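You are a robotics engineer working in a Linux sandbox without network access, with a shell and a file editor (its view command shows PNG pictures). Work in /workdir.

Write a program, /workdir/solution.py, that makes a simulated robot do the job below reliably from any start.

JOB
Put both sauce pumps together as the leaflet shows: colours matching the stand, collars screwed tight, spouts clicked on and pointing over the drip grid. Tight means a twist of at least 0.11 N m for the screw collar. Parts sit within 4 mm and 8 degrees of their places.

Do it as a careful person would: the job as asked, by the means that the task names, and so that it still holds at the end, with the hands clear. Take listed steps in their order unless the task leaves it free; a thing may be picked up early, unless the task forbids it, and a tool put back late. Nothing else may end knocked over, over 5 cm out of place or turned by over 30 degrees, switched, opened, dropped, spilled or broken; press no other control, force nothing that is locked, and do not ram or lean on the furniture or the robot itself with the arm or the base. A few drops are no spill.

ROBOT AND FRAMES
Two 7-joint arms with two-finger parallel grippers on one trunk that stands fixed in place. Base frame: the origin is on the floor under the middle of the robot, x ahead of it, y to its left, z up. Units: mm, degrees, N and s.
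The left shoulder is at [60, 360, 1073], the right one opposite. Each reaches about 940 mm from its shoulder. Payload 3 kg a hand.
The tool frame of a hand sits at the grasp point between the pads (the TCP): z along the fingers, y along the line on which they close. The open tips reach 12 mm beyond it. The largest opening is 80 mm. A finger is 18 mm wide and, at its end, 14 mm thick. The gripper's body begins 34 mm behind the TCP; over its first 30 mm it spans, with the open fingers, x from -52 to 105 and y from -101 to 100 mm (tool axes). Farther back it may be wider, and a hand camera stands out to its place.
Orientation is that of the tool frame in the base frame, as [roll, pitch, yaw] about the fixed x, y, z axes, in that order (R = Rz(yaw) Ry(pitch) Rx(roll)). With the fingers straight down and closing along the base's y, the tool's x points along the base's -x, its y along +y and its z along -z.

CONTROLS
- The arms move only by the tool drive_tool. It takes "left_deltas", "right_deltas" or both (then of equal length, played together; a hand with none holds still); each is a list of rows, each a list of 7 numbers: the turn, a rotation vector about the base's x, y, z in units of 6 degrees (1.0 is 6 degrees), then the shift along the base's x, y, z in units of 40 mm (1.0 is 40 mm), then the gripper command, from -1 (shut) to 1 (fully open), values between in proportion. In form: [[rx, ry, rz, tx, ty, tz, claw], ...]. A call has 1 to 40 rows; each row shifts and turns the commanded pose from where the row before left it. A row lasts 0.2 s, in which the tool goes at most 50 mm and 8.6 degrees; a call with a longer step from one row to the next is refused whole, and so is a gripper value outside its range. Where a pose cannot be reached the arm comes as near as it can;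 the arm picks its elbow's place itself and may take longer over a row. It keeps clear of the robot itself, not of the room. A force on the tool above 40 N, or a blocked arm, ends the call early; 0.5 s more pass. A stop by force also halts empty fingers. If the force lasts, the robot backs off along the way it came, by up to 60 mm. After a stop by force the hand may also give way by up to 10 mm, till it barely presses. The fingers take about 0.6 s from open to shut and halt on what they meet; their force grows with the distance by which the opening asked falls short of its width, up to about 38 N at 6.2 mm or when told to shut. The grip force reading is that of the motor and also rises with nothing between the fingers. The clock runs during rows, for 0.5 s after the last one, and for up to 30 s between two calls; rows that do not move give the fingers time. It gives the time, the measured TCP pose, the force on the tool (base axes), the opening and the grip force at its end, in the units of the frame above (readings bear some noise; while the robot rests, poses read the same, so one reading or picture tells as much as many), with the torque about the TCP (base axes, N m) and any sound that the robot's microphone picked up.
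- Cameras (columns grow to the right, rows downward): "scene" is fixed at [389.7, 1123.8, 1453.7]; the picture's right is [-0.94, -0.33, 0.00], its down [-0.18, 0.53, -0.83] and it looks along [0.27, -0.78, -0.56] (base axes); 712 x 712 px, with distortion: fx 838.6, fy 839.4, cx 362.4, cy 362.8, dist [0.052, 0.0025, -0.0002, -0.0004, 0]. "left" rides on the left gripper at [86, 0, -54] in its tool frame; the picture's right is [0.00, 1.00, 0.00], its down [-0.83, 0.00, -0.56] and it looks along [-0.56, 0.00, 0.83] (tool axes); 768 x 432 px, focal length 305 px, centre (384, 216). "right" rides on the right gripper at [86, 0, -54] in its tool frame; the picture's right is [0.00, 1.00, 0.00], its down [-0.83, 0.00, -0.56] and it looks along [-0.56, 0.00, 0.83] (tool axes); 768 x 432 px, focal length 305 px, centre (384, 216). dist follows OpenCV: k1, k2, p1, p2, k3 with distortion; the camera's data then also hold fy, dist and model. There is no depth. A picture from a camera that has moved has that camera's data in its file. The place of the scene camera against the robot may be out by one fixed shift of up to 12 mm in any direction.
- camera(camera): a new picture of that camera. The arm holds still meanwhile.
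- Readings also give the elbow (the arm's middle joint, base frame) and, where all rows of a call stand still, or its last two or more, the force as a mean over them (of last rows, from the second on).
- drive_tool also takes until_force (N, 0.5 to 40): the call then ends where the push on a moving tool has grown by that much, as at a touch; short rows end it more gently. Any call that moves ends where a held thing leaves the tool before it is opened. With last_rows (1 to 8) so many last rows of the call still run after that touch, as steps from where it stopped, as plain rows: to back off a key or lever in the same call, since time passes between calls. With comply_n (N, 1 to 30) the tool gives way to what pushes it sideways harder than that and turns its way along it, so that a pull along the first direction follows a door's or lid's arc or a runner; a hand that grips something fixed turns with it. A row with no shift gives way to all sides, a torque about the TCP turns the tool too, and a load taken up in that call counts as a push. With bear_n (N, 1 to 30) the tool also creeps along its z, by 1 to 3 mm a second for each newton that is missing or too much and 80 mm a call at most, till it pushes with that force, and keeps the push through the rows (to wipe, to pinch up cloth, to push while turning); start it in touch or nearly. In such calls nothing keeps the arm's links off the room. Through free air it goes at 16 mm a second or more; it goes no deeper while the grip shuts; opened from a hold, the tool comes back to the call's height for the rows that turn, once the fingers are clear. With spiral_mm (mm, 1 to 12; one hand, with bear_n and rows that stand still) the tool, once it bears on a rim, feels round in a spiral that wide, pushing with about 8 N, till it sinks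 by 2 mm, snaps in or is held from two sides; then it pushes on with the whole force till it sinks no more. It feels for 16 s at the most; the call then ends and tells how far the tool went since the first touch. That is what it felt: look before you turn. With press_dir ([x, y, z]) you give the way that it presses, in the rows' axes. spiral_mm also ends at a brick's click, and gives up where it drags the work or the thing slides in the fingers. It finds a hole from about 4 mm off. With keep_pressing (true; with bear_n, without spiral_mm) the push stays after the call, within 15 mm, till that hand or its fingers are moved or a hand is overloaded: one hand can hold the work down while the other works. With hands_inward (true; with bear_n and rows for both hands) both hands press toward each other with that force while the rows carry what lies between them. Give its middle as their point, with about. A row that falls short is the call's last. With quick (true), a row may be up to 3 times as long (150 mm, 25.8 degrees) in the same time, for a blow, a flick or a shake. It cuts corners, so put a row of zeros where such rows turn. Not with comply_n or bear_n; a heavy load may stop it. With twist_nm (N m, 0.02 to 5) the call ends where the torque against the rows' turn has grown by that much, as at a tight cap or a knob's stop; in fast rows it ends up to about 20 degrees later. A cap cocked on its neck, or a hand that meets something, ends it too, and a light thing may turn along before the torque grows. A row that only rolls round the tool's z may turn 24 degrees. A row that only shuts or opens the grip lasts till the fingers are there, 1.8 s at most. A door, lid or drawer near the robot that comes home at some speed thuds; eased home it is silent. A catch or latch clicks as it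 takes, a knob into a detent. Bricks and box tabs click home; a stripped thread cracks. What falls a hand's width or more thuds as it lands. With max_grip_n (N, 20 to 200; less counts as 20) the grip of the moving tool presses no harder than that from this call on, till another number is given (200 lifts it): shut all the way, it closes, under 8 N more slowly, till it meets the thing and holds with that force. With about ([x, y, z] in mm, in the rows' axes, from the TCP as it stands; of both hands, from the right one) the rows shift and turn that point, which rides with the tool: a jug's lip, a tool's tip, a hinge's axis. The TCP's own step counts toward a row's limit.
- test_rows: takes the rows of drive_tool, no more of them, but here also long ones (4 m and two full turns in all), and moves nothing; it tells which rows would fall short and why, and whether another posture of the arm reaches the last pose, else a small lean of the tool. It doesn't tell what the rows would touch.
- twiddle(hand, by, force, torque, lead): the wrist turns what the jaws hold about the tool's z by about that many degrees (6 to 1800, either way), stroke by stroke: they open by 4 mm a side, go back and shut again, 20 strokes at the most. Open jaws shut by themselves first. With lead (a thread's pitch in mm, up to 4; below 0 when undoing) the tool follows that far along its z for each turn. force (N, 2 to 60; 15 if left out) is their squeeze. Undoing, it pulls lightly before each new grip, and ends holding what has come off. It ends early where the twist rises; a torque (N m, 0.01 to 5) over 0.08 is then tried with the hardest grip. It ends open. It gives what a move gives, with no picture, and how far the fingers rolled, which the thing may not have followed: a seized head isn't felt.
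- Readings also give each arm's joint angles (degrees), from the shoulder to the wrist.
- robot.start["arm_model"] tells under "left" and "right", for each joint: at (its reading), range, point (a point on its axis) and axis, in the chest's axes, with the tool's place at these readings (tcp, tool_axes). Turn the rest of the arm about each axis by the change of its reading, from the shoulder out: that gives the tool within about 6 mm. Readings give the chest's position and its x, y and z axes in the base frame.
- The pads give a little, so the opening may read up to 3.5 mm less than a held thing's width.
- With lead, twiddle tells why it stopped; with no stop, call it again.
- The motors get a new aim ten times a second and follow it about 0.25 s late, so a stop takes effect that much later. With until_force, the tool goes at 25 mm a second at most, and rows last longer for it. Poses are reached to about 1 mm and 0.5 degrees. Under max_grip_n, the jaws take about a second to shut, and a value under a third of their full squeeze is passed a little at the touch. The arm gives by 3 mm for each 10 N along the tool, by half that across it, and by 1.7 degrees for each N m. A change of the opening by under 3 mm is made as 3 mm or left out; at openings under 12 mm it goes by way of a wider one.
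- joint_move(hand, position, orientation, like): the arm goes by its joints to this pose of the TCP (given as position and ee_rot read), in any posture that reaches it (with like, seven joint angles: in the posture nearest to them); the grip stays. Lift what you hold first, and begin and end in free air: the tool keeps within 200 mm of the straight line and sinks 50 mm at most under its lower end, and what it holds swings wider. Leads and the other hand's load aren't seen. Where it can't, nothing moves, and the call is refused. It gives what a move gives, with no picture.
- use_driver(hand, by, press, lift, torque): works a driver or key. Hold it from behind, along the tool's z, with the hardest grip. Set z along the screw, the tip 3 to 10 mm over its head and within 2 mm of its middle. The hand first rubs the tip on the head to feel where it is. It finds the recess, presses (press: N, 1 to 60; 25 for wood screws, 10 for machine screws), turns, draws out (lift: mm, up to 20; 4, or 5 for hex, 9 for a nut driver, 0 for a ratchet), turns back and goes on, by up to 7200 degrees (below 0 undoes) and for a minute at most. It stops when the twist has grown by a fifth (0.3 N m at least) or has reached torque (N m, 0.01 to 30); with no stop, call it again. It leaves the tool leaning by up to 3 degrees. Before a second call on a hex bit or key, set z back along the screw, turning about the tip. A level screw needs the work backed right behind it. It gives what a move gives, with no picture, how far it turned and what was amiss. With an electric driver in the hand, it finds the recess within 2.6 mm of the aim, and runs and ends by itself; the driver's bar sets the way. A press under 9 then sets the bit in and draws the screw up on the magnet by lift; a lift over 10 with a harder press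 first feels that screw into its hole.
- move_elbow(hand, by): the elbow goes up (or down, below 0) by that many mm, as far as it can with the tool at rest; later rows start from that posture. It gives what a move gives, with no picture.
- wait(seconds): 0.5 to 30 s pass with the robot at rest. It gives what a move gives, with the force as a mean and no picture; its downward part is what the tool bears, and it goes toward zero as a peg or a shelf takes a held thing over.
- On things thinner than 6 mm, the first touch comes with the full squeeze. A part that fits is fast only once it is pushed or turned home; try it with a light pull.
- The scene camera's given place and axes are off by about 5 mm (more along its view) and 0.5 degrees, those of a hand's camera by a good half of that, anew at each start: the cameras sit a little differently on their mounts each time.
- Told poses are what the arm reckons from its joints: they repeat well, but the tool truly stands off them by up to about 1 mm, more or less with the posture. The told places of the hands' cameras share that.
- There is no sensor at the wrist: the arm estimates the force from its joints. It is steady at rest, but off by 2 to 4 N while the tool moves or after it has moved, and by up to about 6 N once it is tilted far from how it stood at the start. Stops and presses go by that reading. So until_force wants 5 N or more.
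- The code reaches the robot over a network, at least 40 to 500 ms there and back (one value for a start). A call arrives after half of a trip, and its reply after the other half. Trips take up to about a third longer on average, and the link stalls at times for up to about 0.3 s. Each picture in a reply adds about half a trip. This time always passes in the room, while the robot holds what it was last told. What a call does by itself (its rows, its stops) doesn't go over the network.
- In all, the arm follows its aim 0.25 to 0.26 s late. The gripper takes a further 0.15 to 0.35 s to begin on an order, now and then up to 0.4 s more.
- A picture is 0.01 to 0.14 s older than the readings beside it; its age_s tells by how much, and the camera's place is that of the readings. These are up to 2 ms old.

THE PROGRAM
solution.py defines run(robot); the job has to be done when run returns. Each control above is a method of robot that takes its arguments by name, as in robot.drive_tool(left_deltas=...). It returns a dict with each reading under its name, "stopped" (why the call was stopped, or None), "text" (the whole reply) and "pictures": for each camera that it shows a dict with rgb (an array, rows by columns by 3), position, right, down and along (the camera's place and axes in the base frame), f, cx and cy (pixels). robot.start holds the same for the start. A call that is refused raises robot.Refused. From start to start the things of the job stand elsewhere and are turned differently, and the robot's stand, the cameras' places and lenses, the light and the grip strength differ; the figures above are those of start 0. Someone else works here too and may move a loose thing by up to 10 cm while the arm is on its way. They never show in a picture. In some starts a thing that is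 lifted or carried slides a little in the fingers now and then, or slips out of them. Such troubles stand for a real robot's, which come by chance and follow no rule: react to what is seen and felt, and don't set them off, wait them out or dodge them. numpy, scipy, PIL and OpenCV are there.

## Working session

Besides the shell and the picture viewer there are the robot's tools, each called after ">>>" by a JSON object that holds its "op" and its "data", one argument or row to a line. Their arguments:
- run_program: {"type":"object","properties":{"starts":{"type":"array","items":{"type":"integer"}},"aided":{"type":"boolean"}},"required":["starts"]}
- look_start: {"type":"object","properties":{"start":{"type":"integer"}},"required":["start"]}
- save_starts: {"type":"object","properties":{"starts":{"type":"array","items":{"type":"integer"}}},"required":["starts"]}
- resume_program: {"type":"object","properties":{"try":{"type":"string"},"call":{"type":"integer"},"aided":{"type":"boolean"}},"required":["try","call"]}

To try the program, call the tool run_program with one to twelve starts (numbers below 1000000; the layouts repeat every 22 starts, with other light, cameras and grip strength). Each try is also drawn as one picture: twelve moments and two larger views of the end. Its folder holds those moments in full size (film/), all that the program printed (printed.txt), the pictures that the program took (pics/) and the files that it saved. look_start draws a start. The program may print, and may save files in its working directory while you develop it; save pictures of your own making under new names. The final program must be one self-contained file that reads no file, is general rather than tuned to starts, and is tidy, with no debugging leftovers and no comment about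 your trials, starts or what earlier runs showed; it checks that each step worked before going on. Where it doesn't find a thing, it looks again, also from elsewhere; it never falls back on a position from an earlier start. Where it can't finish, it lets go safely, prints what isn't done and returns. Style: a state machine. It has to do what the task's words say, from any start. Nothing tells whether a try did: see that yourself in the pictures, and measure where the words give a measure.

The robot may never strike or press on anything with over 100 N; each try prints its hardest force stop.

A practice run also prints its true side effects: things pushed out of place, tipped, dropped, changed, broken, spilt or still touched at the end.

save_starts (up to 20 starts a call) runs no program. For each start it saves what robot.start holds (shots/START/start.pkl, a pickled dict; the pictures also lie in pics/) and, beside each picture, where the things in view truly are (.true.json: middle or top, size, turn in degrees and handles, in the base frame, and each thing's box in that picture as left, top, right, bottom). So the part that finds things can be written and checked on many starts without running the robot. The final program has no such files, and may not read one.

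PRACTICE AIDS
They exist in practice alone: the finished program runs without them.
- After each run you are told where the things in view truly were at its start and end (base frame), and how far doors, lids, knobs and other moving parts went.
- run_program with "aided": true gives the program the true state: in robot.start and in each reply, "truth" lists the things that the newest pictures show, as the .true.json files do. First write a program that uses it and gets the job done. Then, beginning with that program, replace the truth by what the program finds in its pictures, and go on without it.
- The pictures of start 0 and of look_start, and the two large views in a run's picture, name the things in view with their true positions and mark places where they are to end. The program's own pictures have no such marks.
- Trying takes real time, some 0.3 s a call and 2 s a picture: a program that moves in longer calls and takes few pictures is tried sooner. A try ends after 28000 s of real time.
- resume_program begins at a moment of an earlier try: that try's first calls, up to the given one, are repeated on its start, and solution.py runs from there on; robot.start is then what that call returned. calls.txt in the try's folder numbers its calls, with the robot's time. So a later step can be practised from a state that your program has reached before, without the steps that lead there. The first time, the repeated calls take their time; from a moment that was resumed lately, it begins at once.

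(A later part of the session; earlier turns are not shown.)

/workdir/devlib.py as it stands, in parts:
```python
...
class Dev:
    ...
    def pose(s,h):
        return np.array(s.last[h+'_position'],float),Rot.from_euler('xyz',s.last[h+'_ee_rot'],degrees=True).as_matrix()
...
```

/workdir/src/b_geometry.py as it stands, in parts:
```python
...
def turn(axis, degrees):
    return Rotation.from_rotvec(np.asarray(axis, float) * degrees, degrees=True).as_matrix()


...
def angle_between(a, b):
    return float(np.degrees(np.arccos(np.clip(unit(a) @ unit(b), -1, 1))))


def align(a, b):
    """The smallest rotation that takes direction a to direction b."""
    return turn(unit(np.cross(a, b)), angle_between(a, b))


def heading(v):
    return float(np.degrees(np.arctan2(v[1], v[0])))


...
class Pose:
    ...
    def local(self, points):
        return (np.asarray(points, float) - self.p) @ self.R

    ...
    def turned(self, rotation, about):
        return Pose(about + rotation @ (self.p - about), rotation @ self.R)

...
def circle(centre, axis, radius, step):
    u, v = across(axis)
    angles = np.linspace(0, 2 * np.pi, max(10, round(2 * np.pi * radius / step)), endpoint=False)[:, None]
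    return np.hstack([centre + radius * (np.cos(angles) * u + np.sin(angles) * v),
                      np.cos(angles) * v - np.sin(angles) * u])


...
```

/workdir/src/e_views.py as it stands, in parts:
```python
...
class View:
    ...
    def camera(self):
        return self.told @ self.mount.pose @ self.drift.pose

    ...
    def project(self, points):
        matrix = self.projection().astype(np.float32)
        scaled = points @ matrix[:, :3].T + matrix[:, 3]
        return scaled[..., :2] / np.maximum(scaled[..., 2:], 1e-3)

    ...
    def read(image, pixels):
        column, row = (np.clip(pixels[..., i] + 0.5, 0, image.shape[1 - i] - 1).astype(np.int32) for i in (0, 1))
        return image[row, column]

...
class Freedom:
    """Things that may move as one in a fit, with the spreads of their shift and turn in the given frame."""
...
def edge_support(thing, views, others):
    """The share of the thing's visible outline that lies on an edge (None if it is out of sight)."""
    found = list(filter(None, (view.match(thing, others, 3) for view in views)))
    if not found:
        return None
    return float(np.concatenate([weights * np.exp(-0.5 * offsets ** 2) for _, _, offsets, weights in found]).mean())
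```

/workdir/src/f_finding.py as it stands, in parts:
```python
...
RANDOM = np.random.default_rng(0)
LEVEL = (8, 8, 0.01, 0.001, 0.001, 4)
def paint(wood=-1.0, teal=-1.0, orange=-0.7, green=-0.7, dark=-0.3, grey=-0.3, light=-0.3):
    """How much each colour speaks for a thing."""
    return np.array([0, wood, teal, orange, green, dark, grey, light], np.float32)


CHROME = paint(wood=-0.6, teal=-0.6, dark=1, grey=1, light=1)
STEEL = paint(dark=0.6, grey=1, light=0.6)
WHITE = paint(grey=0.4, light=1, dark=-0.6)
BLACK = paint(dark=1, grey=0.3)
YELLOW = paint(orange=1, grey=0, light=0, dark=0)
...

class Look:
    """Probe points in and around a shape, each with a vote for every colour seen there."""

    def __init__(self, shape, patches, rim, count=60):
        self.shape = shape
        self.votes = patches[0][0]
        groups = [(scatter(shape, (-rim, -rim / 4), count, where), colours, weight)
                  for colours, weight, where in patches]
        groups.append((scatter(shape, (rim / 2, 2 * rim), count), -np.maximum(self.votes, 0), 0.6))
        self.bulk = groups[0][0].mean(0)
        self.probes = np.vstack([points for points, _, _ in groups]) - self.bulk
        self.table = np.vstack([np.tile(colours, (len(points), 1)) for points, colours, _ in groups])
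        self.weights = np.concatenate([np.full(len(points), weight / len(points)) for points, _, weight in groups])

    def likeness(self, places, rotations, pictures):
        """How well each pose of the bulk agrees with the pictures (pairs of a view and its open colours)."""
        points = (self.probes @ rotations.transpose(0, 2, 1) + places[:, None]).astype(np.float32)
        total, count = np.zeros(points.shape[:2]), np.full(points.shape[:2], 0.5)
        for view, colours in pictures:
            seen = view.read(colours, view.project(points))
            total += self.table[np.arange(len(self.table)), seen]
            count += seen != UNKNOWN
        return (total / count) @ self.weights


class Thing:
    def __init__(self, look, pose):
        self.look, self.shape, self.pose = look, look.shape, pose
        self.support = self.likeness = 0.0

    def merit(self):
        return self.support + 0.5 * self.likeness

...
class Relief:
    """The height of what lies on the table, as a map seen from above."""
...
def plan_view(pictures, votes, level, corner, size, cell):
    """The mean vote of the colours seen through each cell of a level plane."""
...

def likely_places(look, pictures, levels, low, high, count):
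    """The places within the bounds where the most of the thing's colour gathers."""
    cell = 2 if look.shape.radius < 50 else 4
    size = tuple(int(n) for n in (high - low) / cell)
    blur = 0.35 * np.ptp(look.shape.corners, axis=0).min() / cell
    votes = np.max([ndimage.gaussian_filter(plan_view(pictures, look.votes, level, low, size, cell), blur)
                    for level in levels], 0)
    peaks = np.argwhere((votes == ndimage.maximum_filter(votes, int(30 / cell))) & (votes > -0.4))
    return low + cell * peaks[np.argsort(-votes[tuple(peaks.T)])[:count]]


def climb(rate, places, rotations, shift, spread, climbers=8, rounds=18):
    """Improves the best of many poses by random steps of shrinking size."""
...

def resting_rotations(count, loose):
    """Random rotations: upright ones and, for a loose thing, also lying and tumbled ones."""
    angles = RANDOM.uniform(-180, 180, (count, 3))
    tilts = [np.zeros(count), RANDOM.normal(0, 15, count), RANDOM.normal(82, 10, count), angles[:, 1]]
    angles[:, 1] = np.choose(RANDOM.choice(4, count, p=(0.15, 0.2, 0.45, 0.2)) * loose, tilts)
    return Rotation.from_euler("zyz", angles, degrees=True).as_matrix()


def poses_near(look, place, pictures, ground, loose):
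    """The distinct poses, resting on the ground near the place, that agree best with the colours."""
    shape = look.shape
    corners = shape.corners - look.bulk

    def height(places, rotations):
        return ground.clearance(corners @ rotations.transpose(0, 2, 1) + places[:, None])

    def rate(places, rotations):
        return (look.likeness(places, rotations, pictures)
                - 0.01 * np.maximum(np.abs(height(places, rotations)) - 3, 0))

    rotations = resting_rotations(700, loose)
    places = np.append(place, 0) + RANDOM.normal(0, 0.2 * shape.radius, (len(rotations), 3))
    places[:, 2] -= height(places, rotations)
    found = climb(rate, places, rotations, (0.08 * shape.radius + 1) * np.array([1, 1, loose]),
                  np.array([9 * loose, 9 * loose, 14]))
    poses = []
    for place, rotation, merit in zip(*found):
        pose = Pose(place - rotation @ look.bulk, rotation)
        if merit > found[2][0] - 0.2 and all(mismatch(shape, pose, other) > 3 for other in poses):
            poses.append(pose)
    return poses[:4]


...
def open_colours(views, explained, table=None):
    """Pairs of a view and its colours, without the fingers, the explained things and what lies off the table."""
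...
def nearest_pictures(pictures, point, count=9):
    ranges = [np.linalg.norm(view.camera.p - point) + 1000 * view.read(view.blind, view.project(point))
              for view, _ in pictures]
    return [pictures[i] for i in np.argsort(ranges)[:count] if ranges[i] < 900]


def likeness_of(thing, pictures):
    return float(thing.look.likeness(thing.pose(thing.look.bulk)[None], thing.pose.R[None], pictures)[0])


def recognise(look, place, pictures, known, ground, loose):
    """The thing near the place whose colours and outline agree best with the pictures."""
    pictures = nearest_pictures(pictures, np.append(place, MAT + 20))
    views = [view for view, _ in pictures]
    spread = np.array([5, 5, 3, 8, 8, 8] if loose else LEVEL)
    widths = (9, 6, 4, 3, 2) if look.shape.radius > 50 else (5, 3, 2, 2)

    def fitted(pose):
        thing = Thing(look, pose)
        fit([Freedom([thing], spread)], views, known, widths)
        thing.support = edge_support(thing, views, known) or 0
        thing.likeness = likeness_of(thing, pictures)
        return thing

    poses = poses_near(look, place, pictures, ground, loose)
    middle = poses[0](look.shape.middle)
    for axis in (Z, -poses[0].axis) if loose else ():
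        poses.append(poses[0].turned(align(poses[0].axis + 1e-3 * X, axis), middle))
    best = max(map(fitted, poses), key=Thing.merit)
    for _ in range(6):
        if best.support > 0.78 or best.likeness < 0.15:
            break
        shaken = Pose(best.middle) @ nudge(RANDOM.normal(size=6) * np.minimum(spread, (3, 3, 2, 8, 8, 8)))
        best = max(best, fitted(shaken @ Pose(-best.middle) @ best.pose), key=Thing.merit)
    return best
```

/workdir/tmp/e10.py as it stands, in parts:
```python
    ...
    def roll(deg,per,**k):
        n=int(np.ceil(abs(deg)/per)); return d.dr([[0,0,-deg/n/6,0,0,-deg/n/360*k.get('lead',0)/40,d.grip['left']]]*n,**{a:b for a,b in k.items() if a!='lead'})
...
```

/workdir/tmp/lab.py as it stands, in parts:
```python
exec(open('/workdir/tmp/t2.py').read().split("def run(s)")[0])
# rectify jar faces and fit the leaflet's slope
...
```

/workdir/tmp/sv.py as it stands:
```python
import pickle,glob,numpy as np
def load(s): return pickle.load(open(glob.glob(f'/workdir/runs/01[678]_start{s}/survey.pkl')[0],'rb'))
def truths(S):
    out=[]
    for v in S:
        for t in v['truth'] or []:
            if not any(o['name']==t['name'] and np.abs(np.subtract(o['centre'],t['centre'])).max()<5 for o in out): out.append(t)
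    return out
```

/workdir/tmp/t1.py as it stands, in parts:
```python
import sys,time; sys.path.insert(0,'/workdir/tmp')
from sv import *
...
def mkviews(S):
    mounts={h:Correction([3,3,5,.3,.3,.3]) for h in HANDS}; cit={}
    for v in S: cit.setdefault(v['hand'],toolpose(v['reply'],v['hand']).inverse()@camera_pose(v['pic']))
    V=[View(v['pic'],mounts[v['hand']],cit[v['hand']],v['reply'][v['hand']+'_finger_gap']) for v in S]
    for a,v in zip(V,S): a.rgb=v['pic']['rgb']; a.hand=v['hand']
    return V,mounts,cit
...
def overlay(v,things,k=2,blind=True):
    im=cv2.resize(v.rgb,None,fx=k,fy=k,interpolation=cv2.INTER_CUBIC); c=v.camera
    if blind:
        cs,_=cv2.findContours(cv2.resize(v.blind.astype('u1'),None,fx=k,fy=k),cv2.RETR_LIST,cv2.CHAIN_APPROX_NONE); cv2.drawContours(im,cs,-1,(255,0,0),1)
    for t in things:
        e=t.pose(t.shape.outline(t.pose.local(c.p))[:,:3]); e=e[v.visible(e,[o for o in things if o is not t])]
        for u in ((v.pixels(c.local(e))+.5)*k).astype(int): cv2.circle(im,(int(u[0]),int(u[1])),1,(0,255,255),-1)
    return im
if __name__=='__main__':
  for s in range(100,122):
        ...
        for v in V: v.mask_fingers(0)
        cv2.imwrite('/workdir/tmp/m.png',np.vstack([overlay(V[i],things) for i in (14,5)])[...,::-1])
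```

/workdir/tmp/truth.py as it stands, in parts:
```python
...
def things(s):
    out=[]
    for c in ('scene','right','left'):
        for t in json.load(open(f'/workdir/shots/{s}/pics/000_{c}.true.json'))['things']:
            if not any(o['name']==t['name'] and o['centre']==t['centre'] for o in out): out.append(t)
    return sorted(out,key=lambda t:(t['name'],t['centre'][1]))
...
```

```bash
cd /workdir && python - <<'E'
p='/workdir/src/f_finding.py'
s=open(p).read()
s=s.replace('''    def __init__(self, shape, patches, rim, count=60):
        self.shape = shape
''','''    def __init__(self, shape, patches, rim, levels, count=60, headings=None):
        self.shape, self.levels = shape, levels
        self.loose = headings is None
        self.rests = (resting_rotations(700) if self.loose
                      else Rotation.from_euler("z", np.linspace(*headings, 700)[:, None], degrees=True).as_matrix())
''')
a=s.index('def resting_rotations'); b=s.index('def poses_near')
s=s[:a]+s[b:]
s=s.replace('''class Look:
''','''def resting_rotations(count):
    """Random rotations of a loose thing: upright, leaning, lying and tumbled ones."""
    angles = RANDOM.uniform(-180, 180, (count, 3))
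    tilts = [np.zeros(count), RANDOM.normal(0, 15, count), RANDOM.normal(82, 10, count), angles[:, 1]]
    angles[:, 1] = np.choose(RANDOM.choice(4, count, p=(0.15, 0.2, 0.45, 0.2)), tilts)
    return Rotation.from_euler("zyz", angles, degrees=True).as_matrix()


class Look:
''')
s=s.replace("def likely_places(look, pictures, levels, low, high, count):","def likely_places(look, pictures, low, high, count):")
s=s.replace("    blur = 0.35 * np.ptp(look.shape.corners, axis=0).min() / cell\n","    width = np.ptp(look.shape.corners, axis=0)[:2].min() / cell\n")
s=s.replace("size, cell), blur)\n                    for level in levels], 0)","size, cell), width / 3)\n                    for level in look.levels], 0)")
s=s.replace("ndimage.maximum_filter(votes, int(30 / cell))","ndimage.maximum_filter(votes, int(width + 20 / cell))")
s=s.replace("def poses_near(look, place, pictures, ground, loose):","def poses_near(look, place, pictures, ground):")
s=s.replace("    shape = look.shape\n    corners = shape.corners - look.bulk\n","    shape, loose = look.shape, look.loose\n    corners = shape.corners - look.bulk\n")
s=s.replace('''    rotations = resting_rotations(700, loose)
    places = np.append(place, 0) + RANDOM.normal(0, 0.2 * shape.radius, (len(rotations), 3))
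    places[:, 2] -= height(places, rotations)
    found = climb(rate, places, rotations, (0.08 * shape.radius + 1) * np.array([1, 1, loose]),
                  np.array([9 * loose, 9 * loose, 14]))''','''    places = np.append(place, 0) + RANDOM.normal(0, 0.2 * shape.radius, (len(look.rests), 3))
    places[:, 2] -= height(places, look.rests)
    found = climb(rate, places, look.rests, (0.08 * shape.radius + 1) * np.array([1, 1, loose]),
                  np.array([9, 9, 14] if loose else [0, 0, 6]))''')
s=s.replace("def recognise(look, place, pictures, known, ground, loose):","def recognise(look, place, pictures, known, ground):")
s=s.replace("[5, 5, 3, 8, 8, 8] if loose else LEVEL","[5, 5, 3, 8, 8, 8] if look.loose else LEVEL")
s=s.replace('''    poses = poses_near(look, place, pictures, ground, loose)
    middle = poses[0](look.shape.middle)
    for axis in (Z, -poses[0].axis) if loose else ():
        poses.append(poses[0].turned(align(poses[0].axis + 1e-3 * X, axis), middle))
''','''    poses = poses_near(look, place, pictures, ground)
    axis = poses[0].axis
    twins = (align(axis + 1e-3 * X, Z), turn(poses[0].R[:, 0], 180)) if look.loose else look.twins
    poses += [poses[0].turned(twin, poses[0](look.shape.middle)) for twin in twins]
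''')
s=s.replace("count=60, headings=None):\n        self.shape, self.levels = shape, levels\n","count=60, headings=None, twins=()):\n        self.shape, self.levels = shape, levels\n        self.twins = [turn(Z, angle) for angle in twins]\n")
s+='''

def table_outline(pictures):
    low, cell = np.array([400, -700]), 4
    top = plan_view(pictures, paint(wood=1, teal=1, dark=-1, grey=-1, light=-1), TABLE, low, (250, 450), cell) > 0.15
    top = ndimage.binary_opening(top, iterations=3)
    patches, _ = ndimage.label(ndimage.binary_dilation(top, iterations=8))
    cells = np.argwhere(top & (patches == np.bincount(patches[top], minlength=1).argmax()))
    hull = low + cell * cv2.convexHull(cells.astype(np.int32))[:, 0]
    return np.column_stack([hull, np.full(len(hull), TABLE)])
'''
open(p,'w').write(s)
E
cat > tmp/t2.py <<'E'
import os; os.environ['OMP_NUM_THREADS']='1'; os.environ['OPENBLAS_NUM_THREADS']='1'
import sys,time; sys.path.insert(0,'/workdir/tmp')
exec(open('/workdir/tmp/t1.py').read().split("if __name__")[0])
exec(open('/workdir/src/f_finding.py').read())
cv2.setNumThreads(1)
RACKL={s:Look(RACKS[s],[(paint(teal=1,dark=0,grey=0,light=0,orange=0,green=0),1,None)],8,[748],100,(-180,180),(90,180,270)) for s in (1,-1)}
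STANDL=Look(STAND,[(STEEL,0.8,lambda x,y,z:(z>44)&(y>-18)|(y<-32)),(YELLOW,0.2,lambda x,y,z:(z>47)&(y<-21)&(x<-12)&(x>-80))],4,[788],80,(-180,180))
LEAFL=Look(LEAFLET,[(WHITE,1,lambda x,y,z:(z<130)&(y<0))],12,[780],150,(-130,-50))
lo=[748,756]
L=dict(ojar=Look(JAR,[(YELLOW,1,None)],4,[790]),sjar=Look(JAR,[(BLACK,1,None)],4,[790]),barrel=Look(BARREL,[(WHITE,.7,lambda x,y,z:z>70),(WHITE,.3,lambda x,y,z:z<70)],3,[772,826],50),
 ospout=Look(SPOUT,[(YELLOW,.6,lambda x,y,z:y>-14),(YELLOW,.4,lambda x,y,z:y<-18)],2.5,lo,40),sspout=Look(SPOUT,[(BLACK,.6,lambda x,y,z:y>-14),(BLACK,.4,lambda x,y,z:y<-18)],2.5,lo,40),
 collar=Look(COLLAR,[(STEEL,1,None)],3,lo),plunger=Look(PLUNGER,[(paint(green=1,dark=0),.7,lambda x,y,z:z<16),(CHROME,.3,lambda x,y,z:z>18)],2.5,lo,40),
 spring=Look(SPRING,[(CHROME,1,None)],2.5,[748,760]),ball=Look(BALL,[(CHROME,1,None)],2.5,[747,755],40))
NAMES=dict(ojar='sesame oil jar',sjar='soy sauce jar',barrel='pump barrel',ospout='sesame oil spout',sspout='soy sauce spout',collar='screw collar',plunger='pump plunger',spring='pump spring',ball='valve ball')
opened=open_colours
def run(s):
    S=load(s); T=truths(S); V,mounts,cit=mkviews(S); t0=time.time()
    P=opened(V,[]); table=table_outline(P); things=[]; P=opened(V,[],table); ground=Relief([])
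    low,high=table.min(0)[:2],table.max(0)[:2]
    for place in likely_places(RACKL[1],P,low,high,2):
        things.append(max((recognise(RACKL[k],place,P,[],ground) for k in RACKL),key=Thing.merit))
    def find(look,P,ground,nseed):
        return sorted([recognise(look,place,P,things,ground) for place in likely_places(look,P,low,high,nseed)],key=lambda t:-t.merit())
    c=find(STANDL,P,ground,3); things.append(c[0]); m=[round(t.merit(),2) for t in c]
    fit([Freedom([t],[5,5,.01,.001,.001,2]) for t in things],V,things,(8,5,3,2),list(mounts.values())+[v.drift for v in V])
    tr=[t for t in T if 'stand' in t['name']][0]; sup=[round(edge_support(t,V,things),2) for t in things]
    c=find(LEAFL,opened(V,things[2:]),ground,2); things.append(c[0]); ground=Relief(things[:3])
    print(s,'BAD' if min(sup)<.65 or c[0].support<.55 else '',m,(things[2].middle-tr['centre'])[:2],sup,'leaf',c[0].middle.round()[:2],round(heading(c[0].pose.R[:,0])),round(c[0].support,2),[(t['centre'][:2],t['yaw']) for t in T if 'leaf' in t['name']],round(time.time()-t0,1))
    for name,look in L.items():
        n=1 if name[1:] in('jar','spout') else 2
        P=opened(V,things[2:],table)
        c=find(look,P,ground,n+2); acc=[]
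        msg=''
        for t in c:
            if any(np.linalg.norm(t.middle-o.middle)<look.shape.radius*.7 for o in acc): continue
            tr=min((x for x in T if x['name']==NAMES[name]),key=lambda x:np.linalg.norm(x['centre']-t.middle))
            d=t.middle-tr['centre']; dt=angle_between(t.pose.axis,Z)-tr['tilt']
            if name=='spring': dt=min(dt,180-angle_between(t.pose.axis,Z)-tr['tilt'],key=abs)
            if name=='ball': dt=0
            if len(acc)<n: acc.append(t); msg+=f" {'OK' if np.linalg.norm(d)<3 and abs(dt)<4 else 'BAD!'} {d.round(1)} {dt:.0f}/{tr['tilt']} e{t.support:.2f} l{t.likeness:.2f} |"
            else: msg+=f" ({t.middle.round()} e{t.support:.2f} l{t.likeness:.2f})"; break
        things+=acc; print('  ',s,name,msg+(' BAD! missing' if len(acc)<n else ''))
    print('  time',time.time()-t0)
    return V,things
if __name__=='__main__':
    for s in map(int,sys.argv[1:]): V,things=run(s)
    cv2.imwrite('/workdir/tmp/m.png',np.vstack([overlay(V[i],things,blind=False) for i in (5,13)])[...,::-1])
E
(python tmp/t2.py $(seq 100 110) > tmp/o1.txt & python tmp/t2.py $(seq 111 121) > tmp/o2.txt; wait); cat tmp/o1.txt tmp/o2.txt | grep -E "BAD|Error" | cut -c1-180 | head -40; grep time tmp/o1.txt | head -3
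```

```text
100 BAD [0.8, 0.43, 0.1] [ 0.24 -0.47] [0.8, 0.77, 0.82] leaf [1211.  312.] -47 0.34 [([1123.0, 244.0], -79.0)] 13.7
   100 spring  BAD! [ 331.  -338.5  -19.7] 90/0 e0.50 l0.52 | BAD! [461.1 116.7 -15.6] 85/0 e0.48 l0.47 | ([1022.  291.  748.] e0.39 l0.55)
   100 ball  BAD! [316.5  43.7  -5. ] 0/0 e0.48 l0.53 | BAD! [ 243.8 -121.2  -13.6] 0/0 e0.36 l0.60 | ([1144.  199.  746.] e0.00 l0.42)
101 BAD [0.67, 0.36, 0.13] [0.4  0.58] [0.76, 0.77, 0.82] leaf [1193.  155.] -120 0.29 [([1107.0, 191.0], -100.0)] 11.8
   101 spring  BAD! [ 374.4 -137.4  -12.5] 83/0 e0.56 l0.54 | BAD! [273.1 297.3 -11. ] 63/0 e0.56 l0.47 | ([1045.  325.  758.] e0.54 l0.39)
   101 ball  BAD! [ 384.3 -197.2   -4. ] 0/0 e0.54 l0.52 | BAD! [249.9 387.3  -8. ] 0/0 e0.51 l0.54 | ([995.  71. 747.] e0.50 l0.51)
102 BAD [0.75, 0.32, 0.02] [0.24 0.59] [0.77, 0.77, 0.78] leaf [1199.  254.] -99 0.3 [] 11.5
   102 spring  BAD! [329.  220.9 -16.5] 86/0 e0.52 l0.53 | BAD! [342.9 119.2 -17. ] 89/0 e0.53 l0.52 | ([1043.  213.  750.] e0.32 l0.54)
   102 ball  BAD! [ 431.8 -217.1  -16.7] 0/0 e0.65 l0.36 | BAD! [385.4 177.9  -3.3] 0/0 e0.50 l0.46 | ([1044.  216.  746.] e0.41 l0.52)
103 BAD [0.65, 0.34, 0.16] [-0.11  0.81] [0.73, 0.75, 0.75] leaf [1198.  170.] -120 0.28 [([1113.0, 219.0], -96.0)] 11.7
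   103 spring  BAD! [222.1 303.8 -19. ] 64/0 e0.50 l0.51 | BAD! [ 288.4 -317.2  -14.4] 87/0 e0.39 l0.47 | ([1040.  356.  743.] e0.31 l0.54)
   103 ball  BAD! [ 275.1 -263.1    1.2] 0/0 e0.57 l0.46 | BAD! [ 243.5 -409.6  -10.8] 0/0 e0.45 l0.55 | ([1055.  353.  753.] e0.37 l0.46)
104 BAD [0.78, 0.42, 0.02] [0.06 0.02] [0.79, 0.78, 0.82] leaf [1204.  224.] -73 0.32 [] 11.7
   104 spring  BAD! [457.   82.4  -5.8] 87/0 e0.63 l0.46 | BAD! [462.4  59.   -6.1] 88/0 e0.48 l0.47 | ([1056.  233.  743.] e0.39 l0.46)
   104 ball  BAD! [324.3 248.3  -5.4] 0/0 e0.59 l0.43 | BAD! [302.3  90.8  -6.3] 0/0 e0.54 l0.49 | ([1048.  249.  746.] e0.36 l0.60)
105 BAD [0.79, 0.44, 0.15] [0.26 0.89] [0.8, 0.73, 0.79] leaf [1212.  111.] -97 0.3 [] 11.3
   105 spring  BAD! [262.  254.9 -21.1] 67/0 e0.58 l0.48 | BAD! [298.9 105.7 -18.2] 80/0 e0.54 l0.50 | ([1053.  121.  743.] e0.36 l0.55)
   105 ball  BAD! [247.8  71.7   0.2] 0/98 e0.39 l0.57 | BAD! [262.3  24.5  -1.5] 0/98 e0.28 l0.59 | ([1088.  327.  752.] e0.34 l0.44)
106 BAD [0.89, 0.34, 0.01] [-0.16 -0.51] [0.76, 0.74, 0.79] leaf [1228.  161.] -104 0.33 [] 12.0
   106 barrel  BAD! [264.8 -25.4  -3.2] -3/73 e0.33 l0.52 | BAD! [245.8  42.1   5.7] -12/75 e0.35 l0.46 | ([1056.  203.  773.] e0.21 l0.47)
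   106 collar  BAD! [ 445.4 -180.4    4.8] 107/0 e0.57 l0.44 | BAD! [368.2 126.6   7.6] 62/0 e0.49 l0.50 | ([822.  16. 760.] e0.36 l0.41)
   106 spring  BAD! [382.  170.1 -19.2] 82/0 e0.53 l0.58 | BAD! [158.2 114.4 -17.4] 78/0 e0.41 l0.51 | ([815. 338. 752.] e0.37 l0.48)
   106 ball  BAD! [108.2  14.2  10.6] 0/0 e0.42 l0.50 | BAD! [243.5  37.8  -3.8] 0/0 e0.41 l0.47 | ([834. 355. 748.] e0.44 l0.38)
107 BAD [0.83, 0.41, -0.03] [-0.91 -0.  ] [0.8, 0.8, 0.81] leaf [1225.  241.] -82 0.29 [] 11.5
   107 spring  OK [-0.2 -0.6  0. ] -1/90 e0.78 l0.55 | BAD! [400.3 -37.3   1.7] -6/90 e0.46 l0.49 | ([1077.  280.  743.] e0.46 l0.48)
   107 ball  BAD! [   6.5 -167.9   -5.2] 0/0 e0.69 l0.63 | BAD! [ 319.7 -369.6  -14.5] 0/0 e0.46 l0.59 | ([1088.  314.  741.] e0.41 l0.57)
108 BAD [0.63, 0.42, 0.02] [-0.45  0.25] [0.75, 0.76, 0.79] leaf [1229.  168.] -94 0.28 [([1150.0, 187.0], -73.0)] 10.8
   108 spring  BAD! [489.  315.6 -18.2] 89/0 e0.60 l0.56 | BAD! [ 443.6 -142.9   -8.9] 78/0 e0.44 l0.45 | ([1022.  299.  749.] e0.39 l0.49)
   108 ball  BAD! [422.6 230.3 -13. ] 0/0 e0.36 l0.55 | BAD! [ 352.4 -381.7  -10.8] 0/0 e0.29 l0.60 | ([1121.  340.  748.] e0.24 l0.61)
109 BAD [0.82, 0.38, 0.08] [0.37 0.29] [0.79, 0.77, 0.8] leaf [1205.  152.] -99 0.23 [([1113.0, 158.0], -89.0)] 10.9
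   109 barrel  OK [1.3 0.5 0.7] 0/0 e0.85 l0.46 | BAD! [162.1  43.   -5.5] -19/78 e0.28 l0.55 | ([1048.  181.  783.] e0.28 l0.50)
   109 spring  BAD! [365.7 320.  -11.5] 67/0 e0.60 l0.47 | BAD! [ 308.4 -389.2  -17.9] 64/0 e0.53 l0.49 | ([1025.  290.  746.] e0.37 l0.50)
   109 ball  BAD! [325.6  25.4  -8.5] 0/0 e0.57 l0.47 | BAD! [ 303.9 -271.6    1.1] 0/0 e0.40 l0.37 | ([1022.  116.  744.] e0.41 l0.34)
110 BAD [0.72, 0.39, -0.03] [ 0.23 -0.23] [0.77, 0.78, 0.79] leaf [1195.  148.] -102 0.34 [([1120.0, 167.0], -84.0)] 11.3
   110 spring  BAD! [350.1 153.1 -17.1] 84/0 e0.64 l0.47 | BAD! [ 407.4 -208.8  -15.8] 66/0 e0.55 l0.54 | ([1032.  179.  744.] e0.44 l0.51)
   110 ball  BAD! [357.2  69.   -7.8] 0/0 e0.50 l0.59 | BAD! [345.  216.7 -12.4] 0/0 e0.47 l0.60 | ([1032.  120.  747.] e0.43 l0.57)
111 BAD [0.71, 0.32, 0.02] [ 0.38 -0.26] [0.74, 0.78, 0.78] leaf [1180.  209.] -71 0.3 [([1107.0, 189.0], -80.0)] 11.8
   111 spring  BAD! [254.7 263.5 -16.7] 61/0 e0.59 l0.52 | BAD! [ 199.8 -129.7   -7. ] 83/0 e0.47 l0.46 | ([1101.   24.  756.] e0.36 l0.45)
   111 ball  BAD! [336.7 127.5  -6. ] 0/0 e0.46 l0.39 | BAD! [314.3 195.4   0.8] 0/0 e0.46 l0.38 | ([1006.  226.  747.] e0.34 l0.52)
112 BAD [0.93, 0.44, -0.01] [-1.22  0.03] [0.79, 0.8, 0.82] leaf [1201.  185.] -110 0.39 [] 11.2
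  time 32.647061824798584
  time 32.60959982872009
  time 32.4973030090332
```

```bash
cd /workdir && python - <<'E'
p='/workdir/src/f_finding.py'
s=open(p).read()
s=s.replace('''count=60, headings=None, twins=()):
        self.shape, self.levels = shape, levels
        self.twins = [turn(Z, angle) for angle in twins]
        self.loose = headings is None
        self.rests = (resting_rotations(700) if self.loose
                      else Rotation.from_euler("z", np.linspace(*headings, 700)[:, None], degrees=True).as_matrix())
''','''count=60, loose=True):
        self.shape, self.levels, self.loose = shape, levels, loose
''')
s=s.replace('''def resting_rotations(count):
    """Random rotations of a loose thing: upright, leaning, lying and tumbled ones."""''','''def resting_rotations(count, loose):
    """Random rotations: upright ones and, for a loose thing, also leaning, lying and tumbled ones."""''')
s=s.replace("p=(0.15, 0.2, 0.45, 0.2)), tilts)","p=(0.15, 0.2, 0.45, 0.2)) * loose, tilts)")
s=s.replace('''    places = np.append(place, 0) + RANDOM.normal(0, 0.2 * shape.radius, (len(look.rests), 3))
    places[:, 2] -= height(places, look.rests)
    found = climb(rate, places, look.rests,''','''    rotations = resting_rotations(700, loose)
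    places = np.append(place, 0) + RANDOM.normal(0, 0.2 * shape.radius, (len(rotations), 3))
    places[:, 2] -= height(places, rotations)
    found = climb(rate, places, rotations,''')
s=s.replace('''    axis = poses[0].axis
    twins = (align(axis + 1e-3 * X, Z), turn(poses[0].R[:, 0], 180)) if look.loose else look.twins
''','''    twins = (align(poses[0].axis + 1e-3 * X, Z), turn(poses[0].R[:, 0], 180)) if look.loose else (turn(Z, 180),)
''')
s=s.replace("    for _ in range(6):\n","    for _ in range(6 * look.loose):\n")
a=s.index('def table_outline')
s=s[:a]+'''def largest_patch(pictures, votes, threshold, bridge):
    """The convex outline of the largest patch of the given colours at the table's height."""
    low, cell = np.array([400, -700]), 4
    mask = ndimage.binary_opening(plan_view(pictures, votes, TABLE, low, (250, 450), cell) > threshold, iterations=3)
    patches, _ = ndimage.label(ndimage.binary_dilation(mask, iterations=bridge // cell))
    cells = np.argwhere(mask & (patches == np.bincount(patches[mask], minlength=1).argmax()))
    if not len(cells):
        return None
    hull = low + cell * cv2.approxPolyDP(cv2.convexHull(cells.astype(np.int32)), 1.5, True)[:, 0]
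    return np.column_stack([hull, np.full(len(hull), TABLE)])


def find_table(pictures):
    return largest_patch(pictures, paint(wood=1, teal=1, dark=-1, grey=-1, light=-1), 0.15, 32)


def find_leaflet(pictures, look):
    """The leaflet's lower edge is the long side of the white patch that faces the robot."""
    outline = largest_patch(pictures, paint(light=1, grey=1, dark=0, orange=0), 0.3, 4)
    if outline is None:
        return None
    sides = np.roll(outline, -1, 0) - outline
    front = np.argmin(sides[:, 1])
    pose = Pose(outline[front] + sides[front] / 2, turn(Z, heading(sides[front])))
    leaflet = Thing(look, pose @ Pose(-look.shape.corners[:, 1].min() * Y))
    fit([Freedom([leaflet], LEVEL)], [view for view, _ in pictures], [], (12, 8, 5, 3))
    return leaflet


def find_rack(pictures, looks, place):
    """The rack at the place: either of the mirror images, any way round."""
    pictures = nearest_pictures(pictures, np.append(place, MAT))
    views = [view for view, _ in pictures]
    pose = poses_near(looks[0], place, pictures, Relief([]))[0]
    racks = [Thing(look, pose @ Pose(rotation=turn(Z, angle))) for look in looks for angle in (0, 90, 180, 270)]
    for rack in racks:
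        fit([Freedom([rack], LEVEL)], views, [], (12, 8, 5, 3))
        rack.support = edge_support(rack, views, []) or 0
    return max(racks, key=Thing.merit)
'''
open(p,'w').write(s)
p='/workdir/tmp/t2.py'
s=open(p).read()
s=s.replace("100,(-180,180),(90,180,270))","100,False)").replace("80,(-180,180))","80,False)").replace("150,(-130,-50))","150,False)")
s=s.replace("table_outline(P)","find_table(P)")
s=s.replace("things.append(max((recognise(RACKL[k],place,P,[],ground) for k in RACKL),key=Thing.merit))","things.append(find_rack(P,list(RACKL.values()),place))")
s=s.replace("c=find(LEAFL,opened(V,things[2:]),ground,2);","c=[find_leaflet(opened(V,things[2:]),LEAFL)]; c[0].support=edge_support(c[0],V,[]);")
s=s.replace("    for name,look in L.items():\n","    for name,look in L.items():\n        if os.environ.get('F'): break\n")
open(p,'w').write(s)
E
(F=1 python tmp/t2.py $(seq 100 110) > tmp/o1.txt & F=1 python tmp/t2.py $(seq 111 121) > tmp/o2.txt; wait); cat tmp/o1.txt tmp/o2.txt | grep -v time | cut -c1-180 | head -40
```

```text
100  [0.8, 0.34, 0.09] [ 0.24 -0.49] [0.8, 0.77, 0.82] leaf [1127.  245.] -79 0.68 [([1123.0, 244.0], -79.0)] 5.2
101  [0.66, 0.35, 0.13] [0.43 0.5 ] [0.76, 0.77, 0.81] leaf [1110.  191.] -100 0.68 [([1107.0, 191.0], -100.0)] 4.8
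102  [0.75, 0.31, 0.02] [0.25 0.59] [0.77, 0.77, 0.78] leaf [1138.  258.] -86 0.66 [] 5.0
103  [0.62, 0.32, 0.16] [-0.15  0.97] [0.72, 0.76, 0.78] leaf [1117.  220.] -96 0.68 [([1113.0, 219.0], -96.0)] 4.5
104  [0.77, 0.45, 0.02] [0.07 0.01] [0.79, 0.78, 0.82] leaf [1140.  201.] -95 0.72 [] 4.8
105  [0.79, 0.38, 0.14] [0.27 0.9 ] [0.8, 0.73, 0.79] leaf [1144.  126.] -77 0.7 [] 4.7
106  [0.89, 0.34, 0.01] [-0.16 -0.52] [0.76, 0.74, 0.79] leaf [1153.  177.] -98 0.61 [] 4.7
107  [0.83, 0.37, -0.02] [-0.9  0. ] [0.8, 0.8, 0.81] leaf [1161.  224.] -101 0.68 [] 5.1
108  [0.63, 0.35, -0.02] [-0.44  0.25] [0.75, 0.76, 0.79] leaf [1154.  189.] -72 0.68 [([1150.0, 187.0], -73.0)] 4.8
109  [0.82, 0.38, 0.08] [0.37 0.3 ] [0.79, 0.77, 0.8] leaf [1117.  159.] -89 0.72 [([1113.0, 158.0], -89.0)] 4.6
110  [0.71, 0.36, -0.03] [ 0.23 -0.2 ] [0.77, 0.77, 0.79] leaf [1125.  167.] -84 0.65 [([1120.0, 167.0], -84.0)] 5.4
111  [0.7, 0.32, 0.02] [ 0.67 -0.31] [0.75, 0.79, 0.79] leaf [1111.  190.] -80 0.7 [([1107.0, 189.0], -80.0)] 5.1
112  [0.93, 0.39, 0.0] [-1.22  0.03] [0.79, 0.8, 0.82] leaf [1160.  204.] -96 0.78 [] 5.0
113  [0.75, 0.35, 0.1] [-0.3   0.28] [0.77, 0.72, 0.79] leaf [1141.  224.] -103 0.62 [] 5.4
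114  [0.6, 0.38, 0.08] [0.05 1.99] [0.8, 0.69, 0.71] leaf [1133.  239.] -83 0.76 [([1128.0, 238.0], -84.0)] 5.0
115  [0.72, 0.45, 0.07] [-0.58 -0.64] [0.79, 0.73, 0.76] leaf [1150.  170.] -81 0.69 [] 5.0
116  [0.8, 0.38, -0.02] [-0.54  0.49] [0.77, 0.79, 0.83] leaf [1120.  207.] -78 0.63 [] 4.6
117  [0.65, 0.34, -0.01] [0.3 0.3] [0.78, 0.71, 0.76] leaf [1151.  214.] -106 0.6 [] 5.3
118  [0.75, 0.36, 0.03] [-0.04 -0.51] [0.78, 0.78, 0.83] leaf [1119.  141.] -91 0.7 [] 4.9
119  [0.71, 0.42, 0.11] [-0.12 -0.46] [0.78, 0.74, 0.81] leaf [1143.  231.] -80 0.68 [([1138.0, 229.0], -80.0)] 4.6
120  [0.68, 0.34, 0.22] [-0.51 -0.43] [0.73, 0.79, 0.78] leaf [1129.  242.] -102 0.68 [([1126.0, 242.0], -102.0)] 5.0
121  [0.85, 0.5, -0.03] [ 0.05 -0.13] [0.8, 0.79, 0.8] leaf [1149.  218.] -73 0.66 [([1146.0, 217.0], -74.0)] 5.2
```

```bash
cd /workdir && (python tmp/t2.py $(seq 100 110) > tmp/o1.txt & python tmp/t2.py $(seq 111 121) > tmp/o2.txt; wait); cat tmp/o1.txt tmp/o2.txt | grep -E "BAD|Error" | cut -c1-180 | head -40; grep time tmp/o1.txt | head -3
```

```text
   103 ospout  BAD! [ 1.   3.5 -2.8] -80/90 e0.57 l0.52 | ([747. 642. 762.] e0.34 l-0.10)
   105 sspout  BAD! [-50.   -9.3 -18.9] 0/21 e0.58 l0.26 | ([673. 512. 763.] e0.29 l0.02)
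   107 spring  OK [-0.1  1.5  0.2] 1/0 e0.84 l0.63 | BAD! [-0.1 -3.   0.8] -2/90 e0.69 l0.59 | ([760. 657. 747.] e0.48 l0.20)
   110 barrel  OK [ 0.9 -0.2  0.7] 0/0 e0.84 l0.51 | BAD! [-0.6  1.5 -2.6] 4/73 e0.46 l0.38 | ([657. 435. 789.] e0.19 l-0.35)
   115 ojar  BAD! [-3.1 -0.2  0.2] 7/10 e0.43 l0.39 | ([ 856. -332.  784.] e0.33 l-0.04)
   116 ojar  BAD! [9.2 6.4 0.1] 1/0 e0.46 l0.46 | ([ 885. -318.  791.] e0.38 l-0.05)
   116 sjar  BAD! [-3.2 -3.5 -4.2] 163/7 e0.36 l0.44 | ([847. 408. 793.] e0.30 l-0.37)
   118 sjar  BAD! [ 2.5 -3.5 -2. ] 69/8 e0.40 l0.36 | ([942. 271. 797.] e0.28 l-0.30)
   120 ball  BAD! [ 256.1 -250.8   -1.5] 0/0 e0.89 l0.33 | OK [-0.1  0.9 -1.4] 0/120 e0.67 l0.46 | ([706.  40. 749.] e0.57 l0.60)
  time 24.686039686203003
  time 27.300413131713867
  time 25.597954750061035
```

```bash
cd /workdir && cat > tmp/t3.py <<'E'
exec(open('/workdir/tmp/t2.py').read().split("def run(s)")[0])
def prep(s):
    S=load(s); T=truths(S); V,mounts,cit=mkviews(S); things=[]
    for t in T:
        P=Pose(t['centre'][:2]+[740],turn(Z,t['yaw']))
        if 'rack' in t['name']: things.append(Thing(RACKL[1 if t['centre'][1]<100 else -1],P@Pose(rotation=turn(Z,90))))
        if 'stand' in t['name']: things.append(Thing(STANDL,P))
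    fit([Freedom([t],[5,5,.01,.001,.001,2]) for t in things],V,things,(8,5,3,2),list(mounts.values())+[v.drift for v in V])
    return T,V,things
PAL=np.array([(0,0,255),(150,100,50),(60,140,140),(255,170,0),(0,220,0),(0,0,0),(130,130,130),(255,255,255)],'u1')
def crops(P,c,r,n=6,things=()):
    out=[]
    for v,col in nearest_pictures(P,c,n):
        u=v.project(c); w=r*v.focus/v.camera.local(c)[2]
        M=np.array([[w/100,0,u[0]-w],[0,w/100,u[1]-w]])
        a=cv2.warpAffine(v.rgb,M,(200,200),flags=cv2.INTER_CUBIC|cv2.WARP_INVERSE_MAP); b=cv2.warpAffine(PAL[col],M,(200,200),flags=cv2.INTER_NEAREST|cv2.WARP_INVERSE_MAP)
        for t in things:
            e=t.pose(t.shape.outline(t.pose.local(v.camera.p))[:,:3])
            for q in ((v.project(e)-u+w)*100/w).astype(int): cv2.circle(a,(int(q[0]),int(q[1])),0,(0,255,255),-1)
        out.append(np.vstack([a,b]))
    while len(out)<n: out.append(0*out[0])
    return np.hstack(out)
if __name__=='__main__':
  rows=[]
  for s,n in ((105,'sspout'),(116,'ojar'),(118,'sjar'),(120,'ball')):
    T,V,things=prep(s); P=open_colours(V,[],find_table(open_colours(V,[])))
    t=[t for t in T if t['name']==NAMES[n]]; t=min(t,key=lambda t:t['centre'][1]); c=np.array(t['centre'],float); print(t)
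    rows.append(crops(P,c,L[n].shape.radius*1.3+10,8))
    if n=='ojar':
        j=Thing(L[n],Pose(c-45*Z,turn(Z,t['yaw']))); Pn=nearest_pictures(P,c); print(likeness_of(j,Pn),edge_support(j,[v for v,_ in Pn],things))
        for k in range(3): print([(round(likeness_of(Thing(L[n],p),Pn),2),(p(JAR.middle)-c).round()) for p in poses_near(L[n],c[:2],Pn,Relief(things))])
  cv2.imwrite('/workdir/tmp/m.png',np.vstack(rows)[...,::-1])
E
python tmp/t3.py
```

```text
{'name': 'soy sauce spout', 'centre': [606.0, -248.0, 765.0], 'size': [28.0, 81.0, 22.0], 'yaw': 90.0, 'tilt': 21, 'foot_top_z': [740.0, 789.0]}
{'name': 'sesame oil jar', 'centre': [907.0, 595.0, 793.0], 'size': [56.0, 70.0, 90.0], 'yaw': -11.0, 'tilt': 0, 'foot_top_z': [748.0, 838.0]}
0.39905699529228944 0.6963271503889483
[(0.51, array([10.,  7.,  4.])), (0.5, array([9., 6., 3.])), (0.5, array([ 6., -3.,  6.])), (0.5, array([2., 2., 4.]))]
[(0.53, array([-1., -2., 11.])), (0.52, array([-1.,  2.,  9.])), (0.51, array([ 6., -2.,  5.])), (0.51, array([ 5., -8.,  7.]))]
[(0.51, array([5., 6., 7.])), (0.51, array([5., 0., 9.])), (0.5, array([6., 5., 6.])), (0.49, array([-1., -1.,  2.]))]
{'name': 'soy sauce jar', 'centre': [853.0, -326.0, 790.0], 'size': [56.0, 70.0, 90.0], 'yaw': -127.0, 'tilt': 8, 'foot_top_z': [740.0, 840.0]}
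{'name': 'valve ball', 'centre': [705.0, 45.0, 747.0], 'size': [14.0, 14.0, 14.0], 'yaw': -155.0, 'tilt': 0, 'foot_top_z': [740.0, 754.0]}
```

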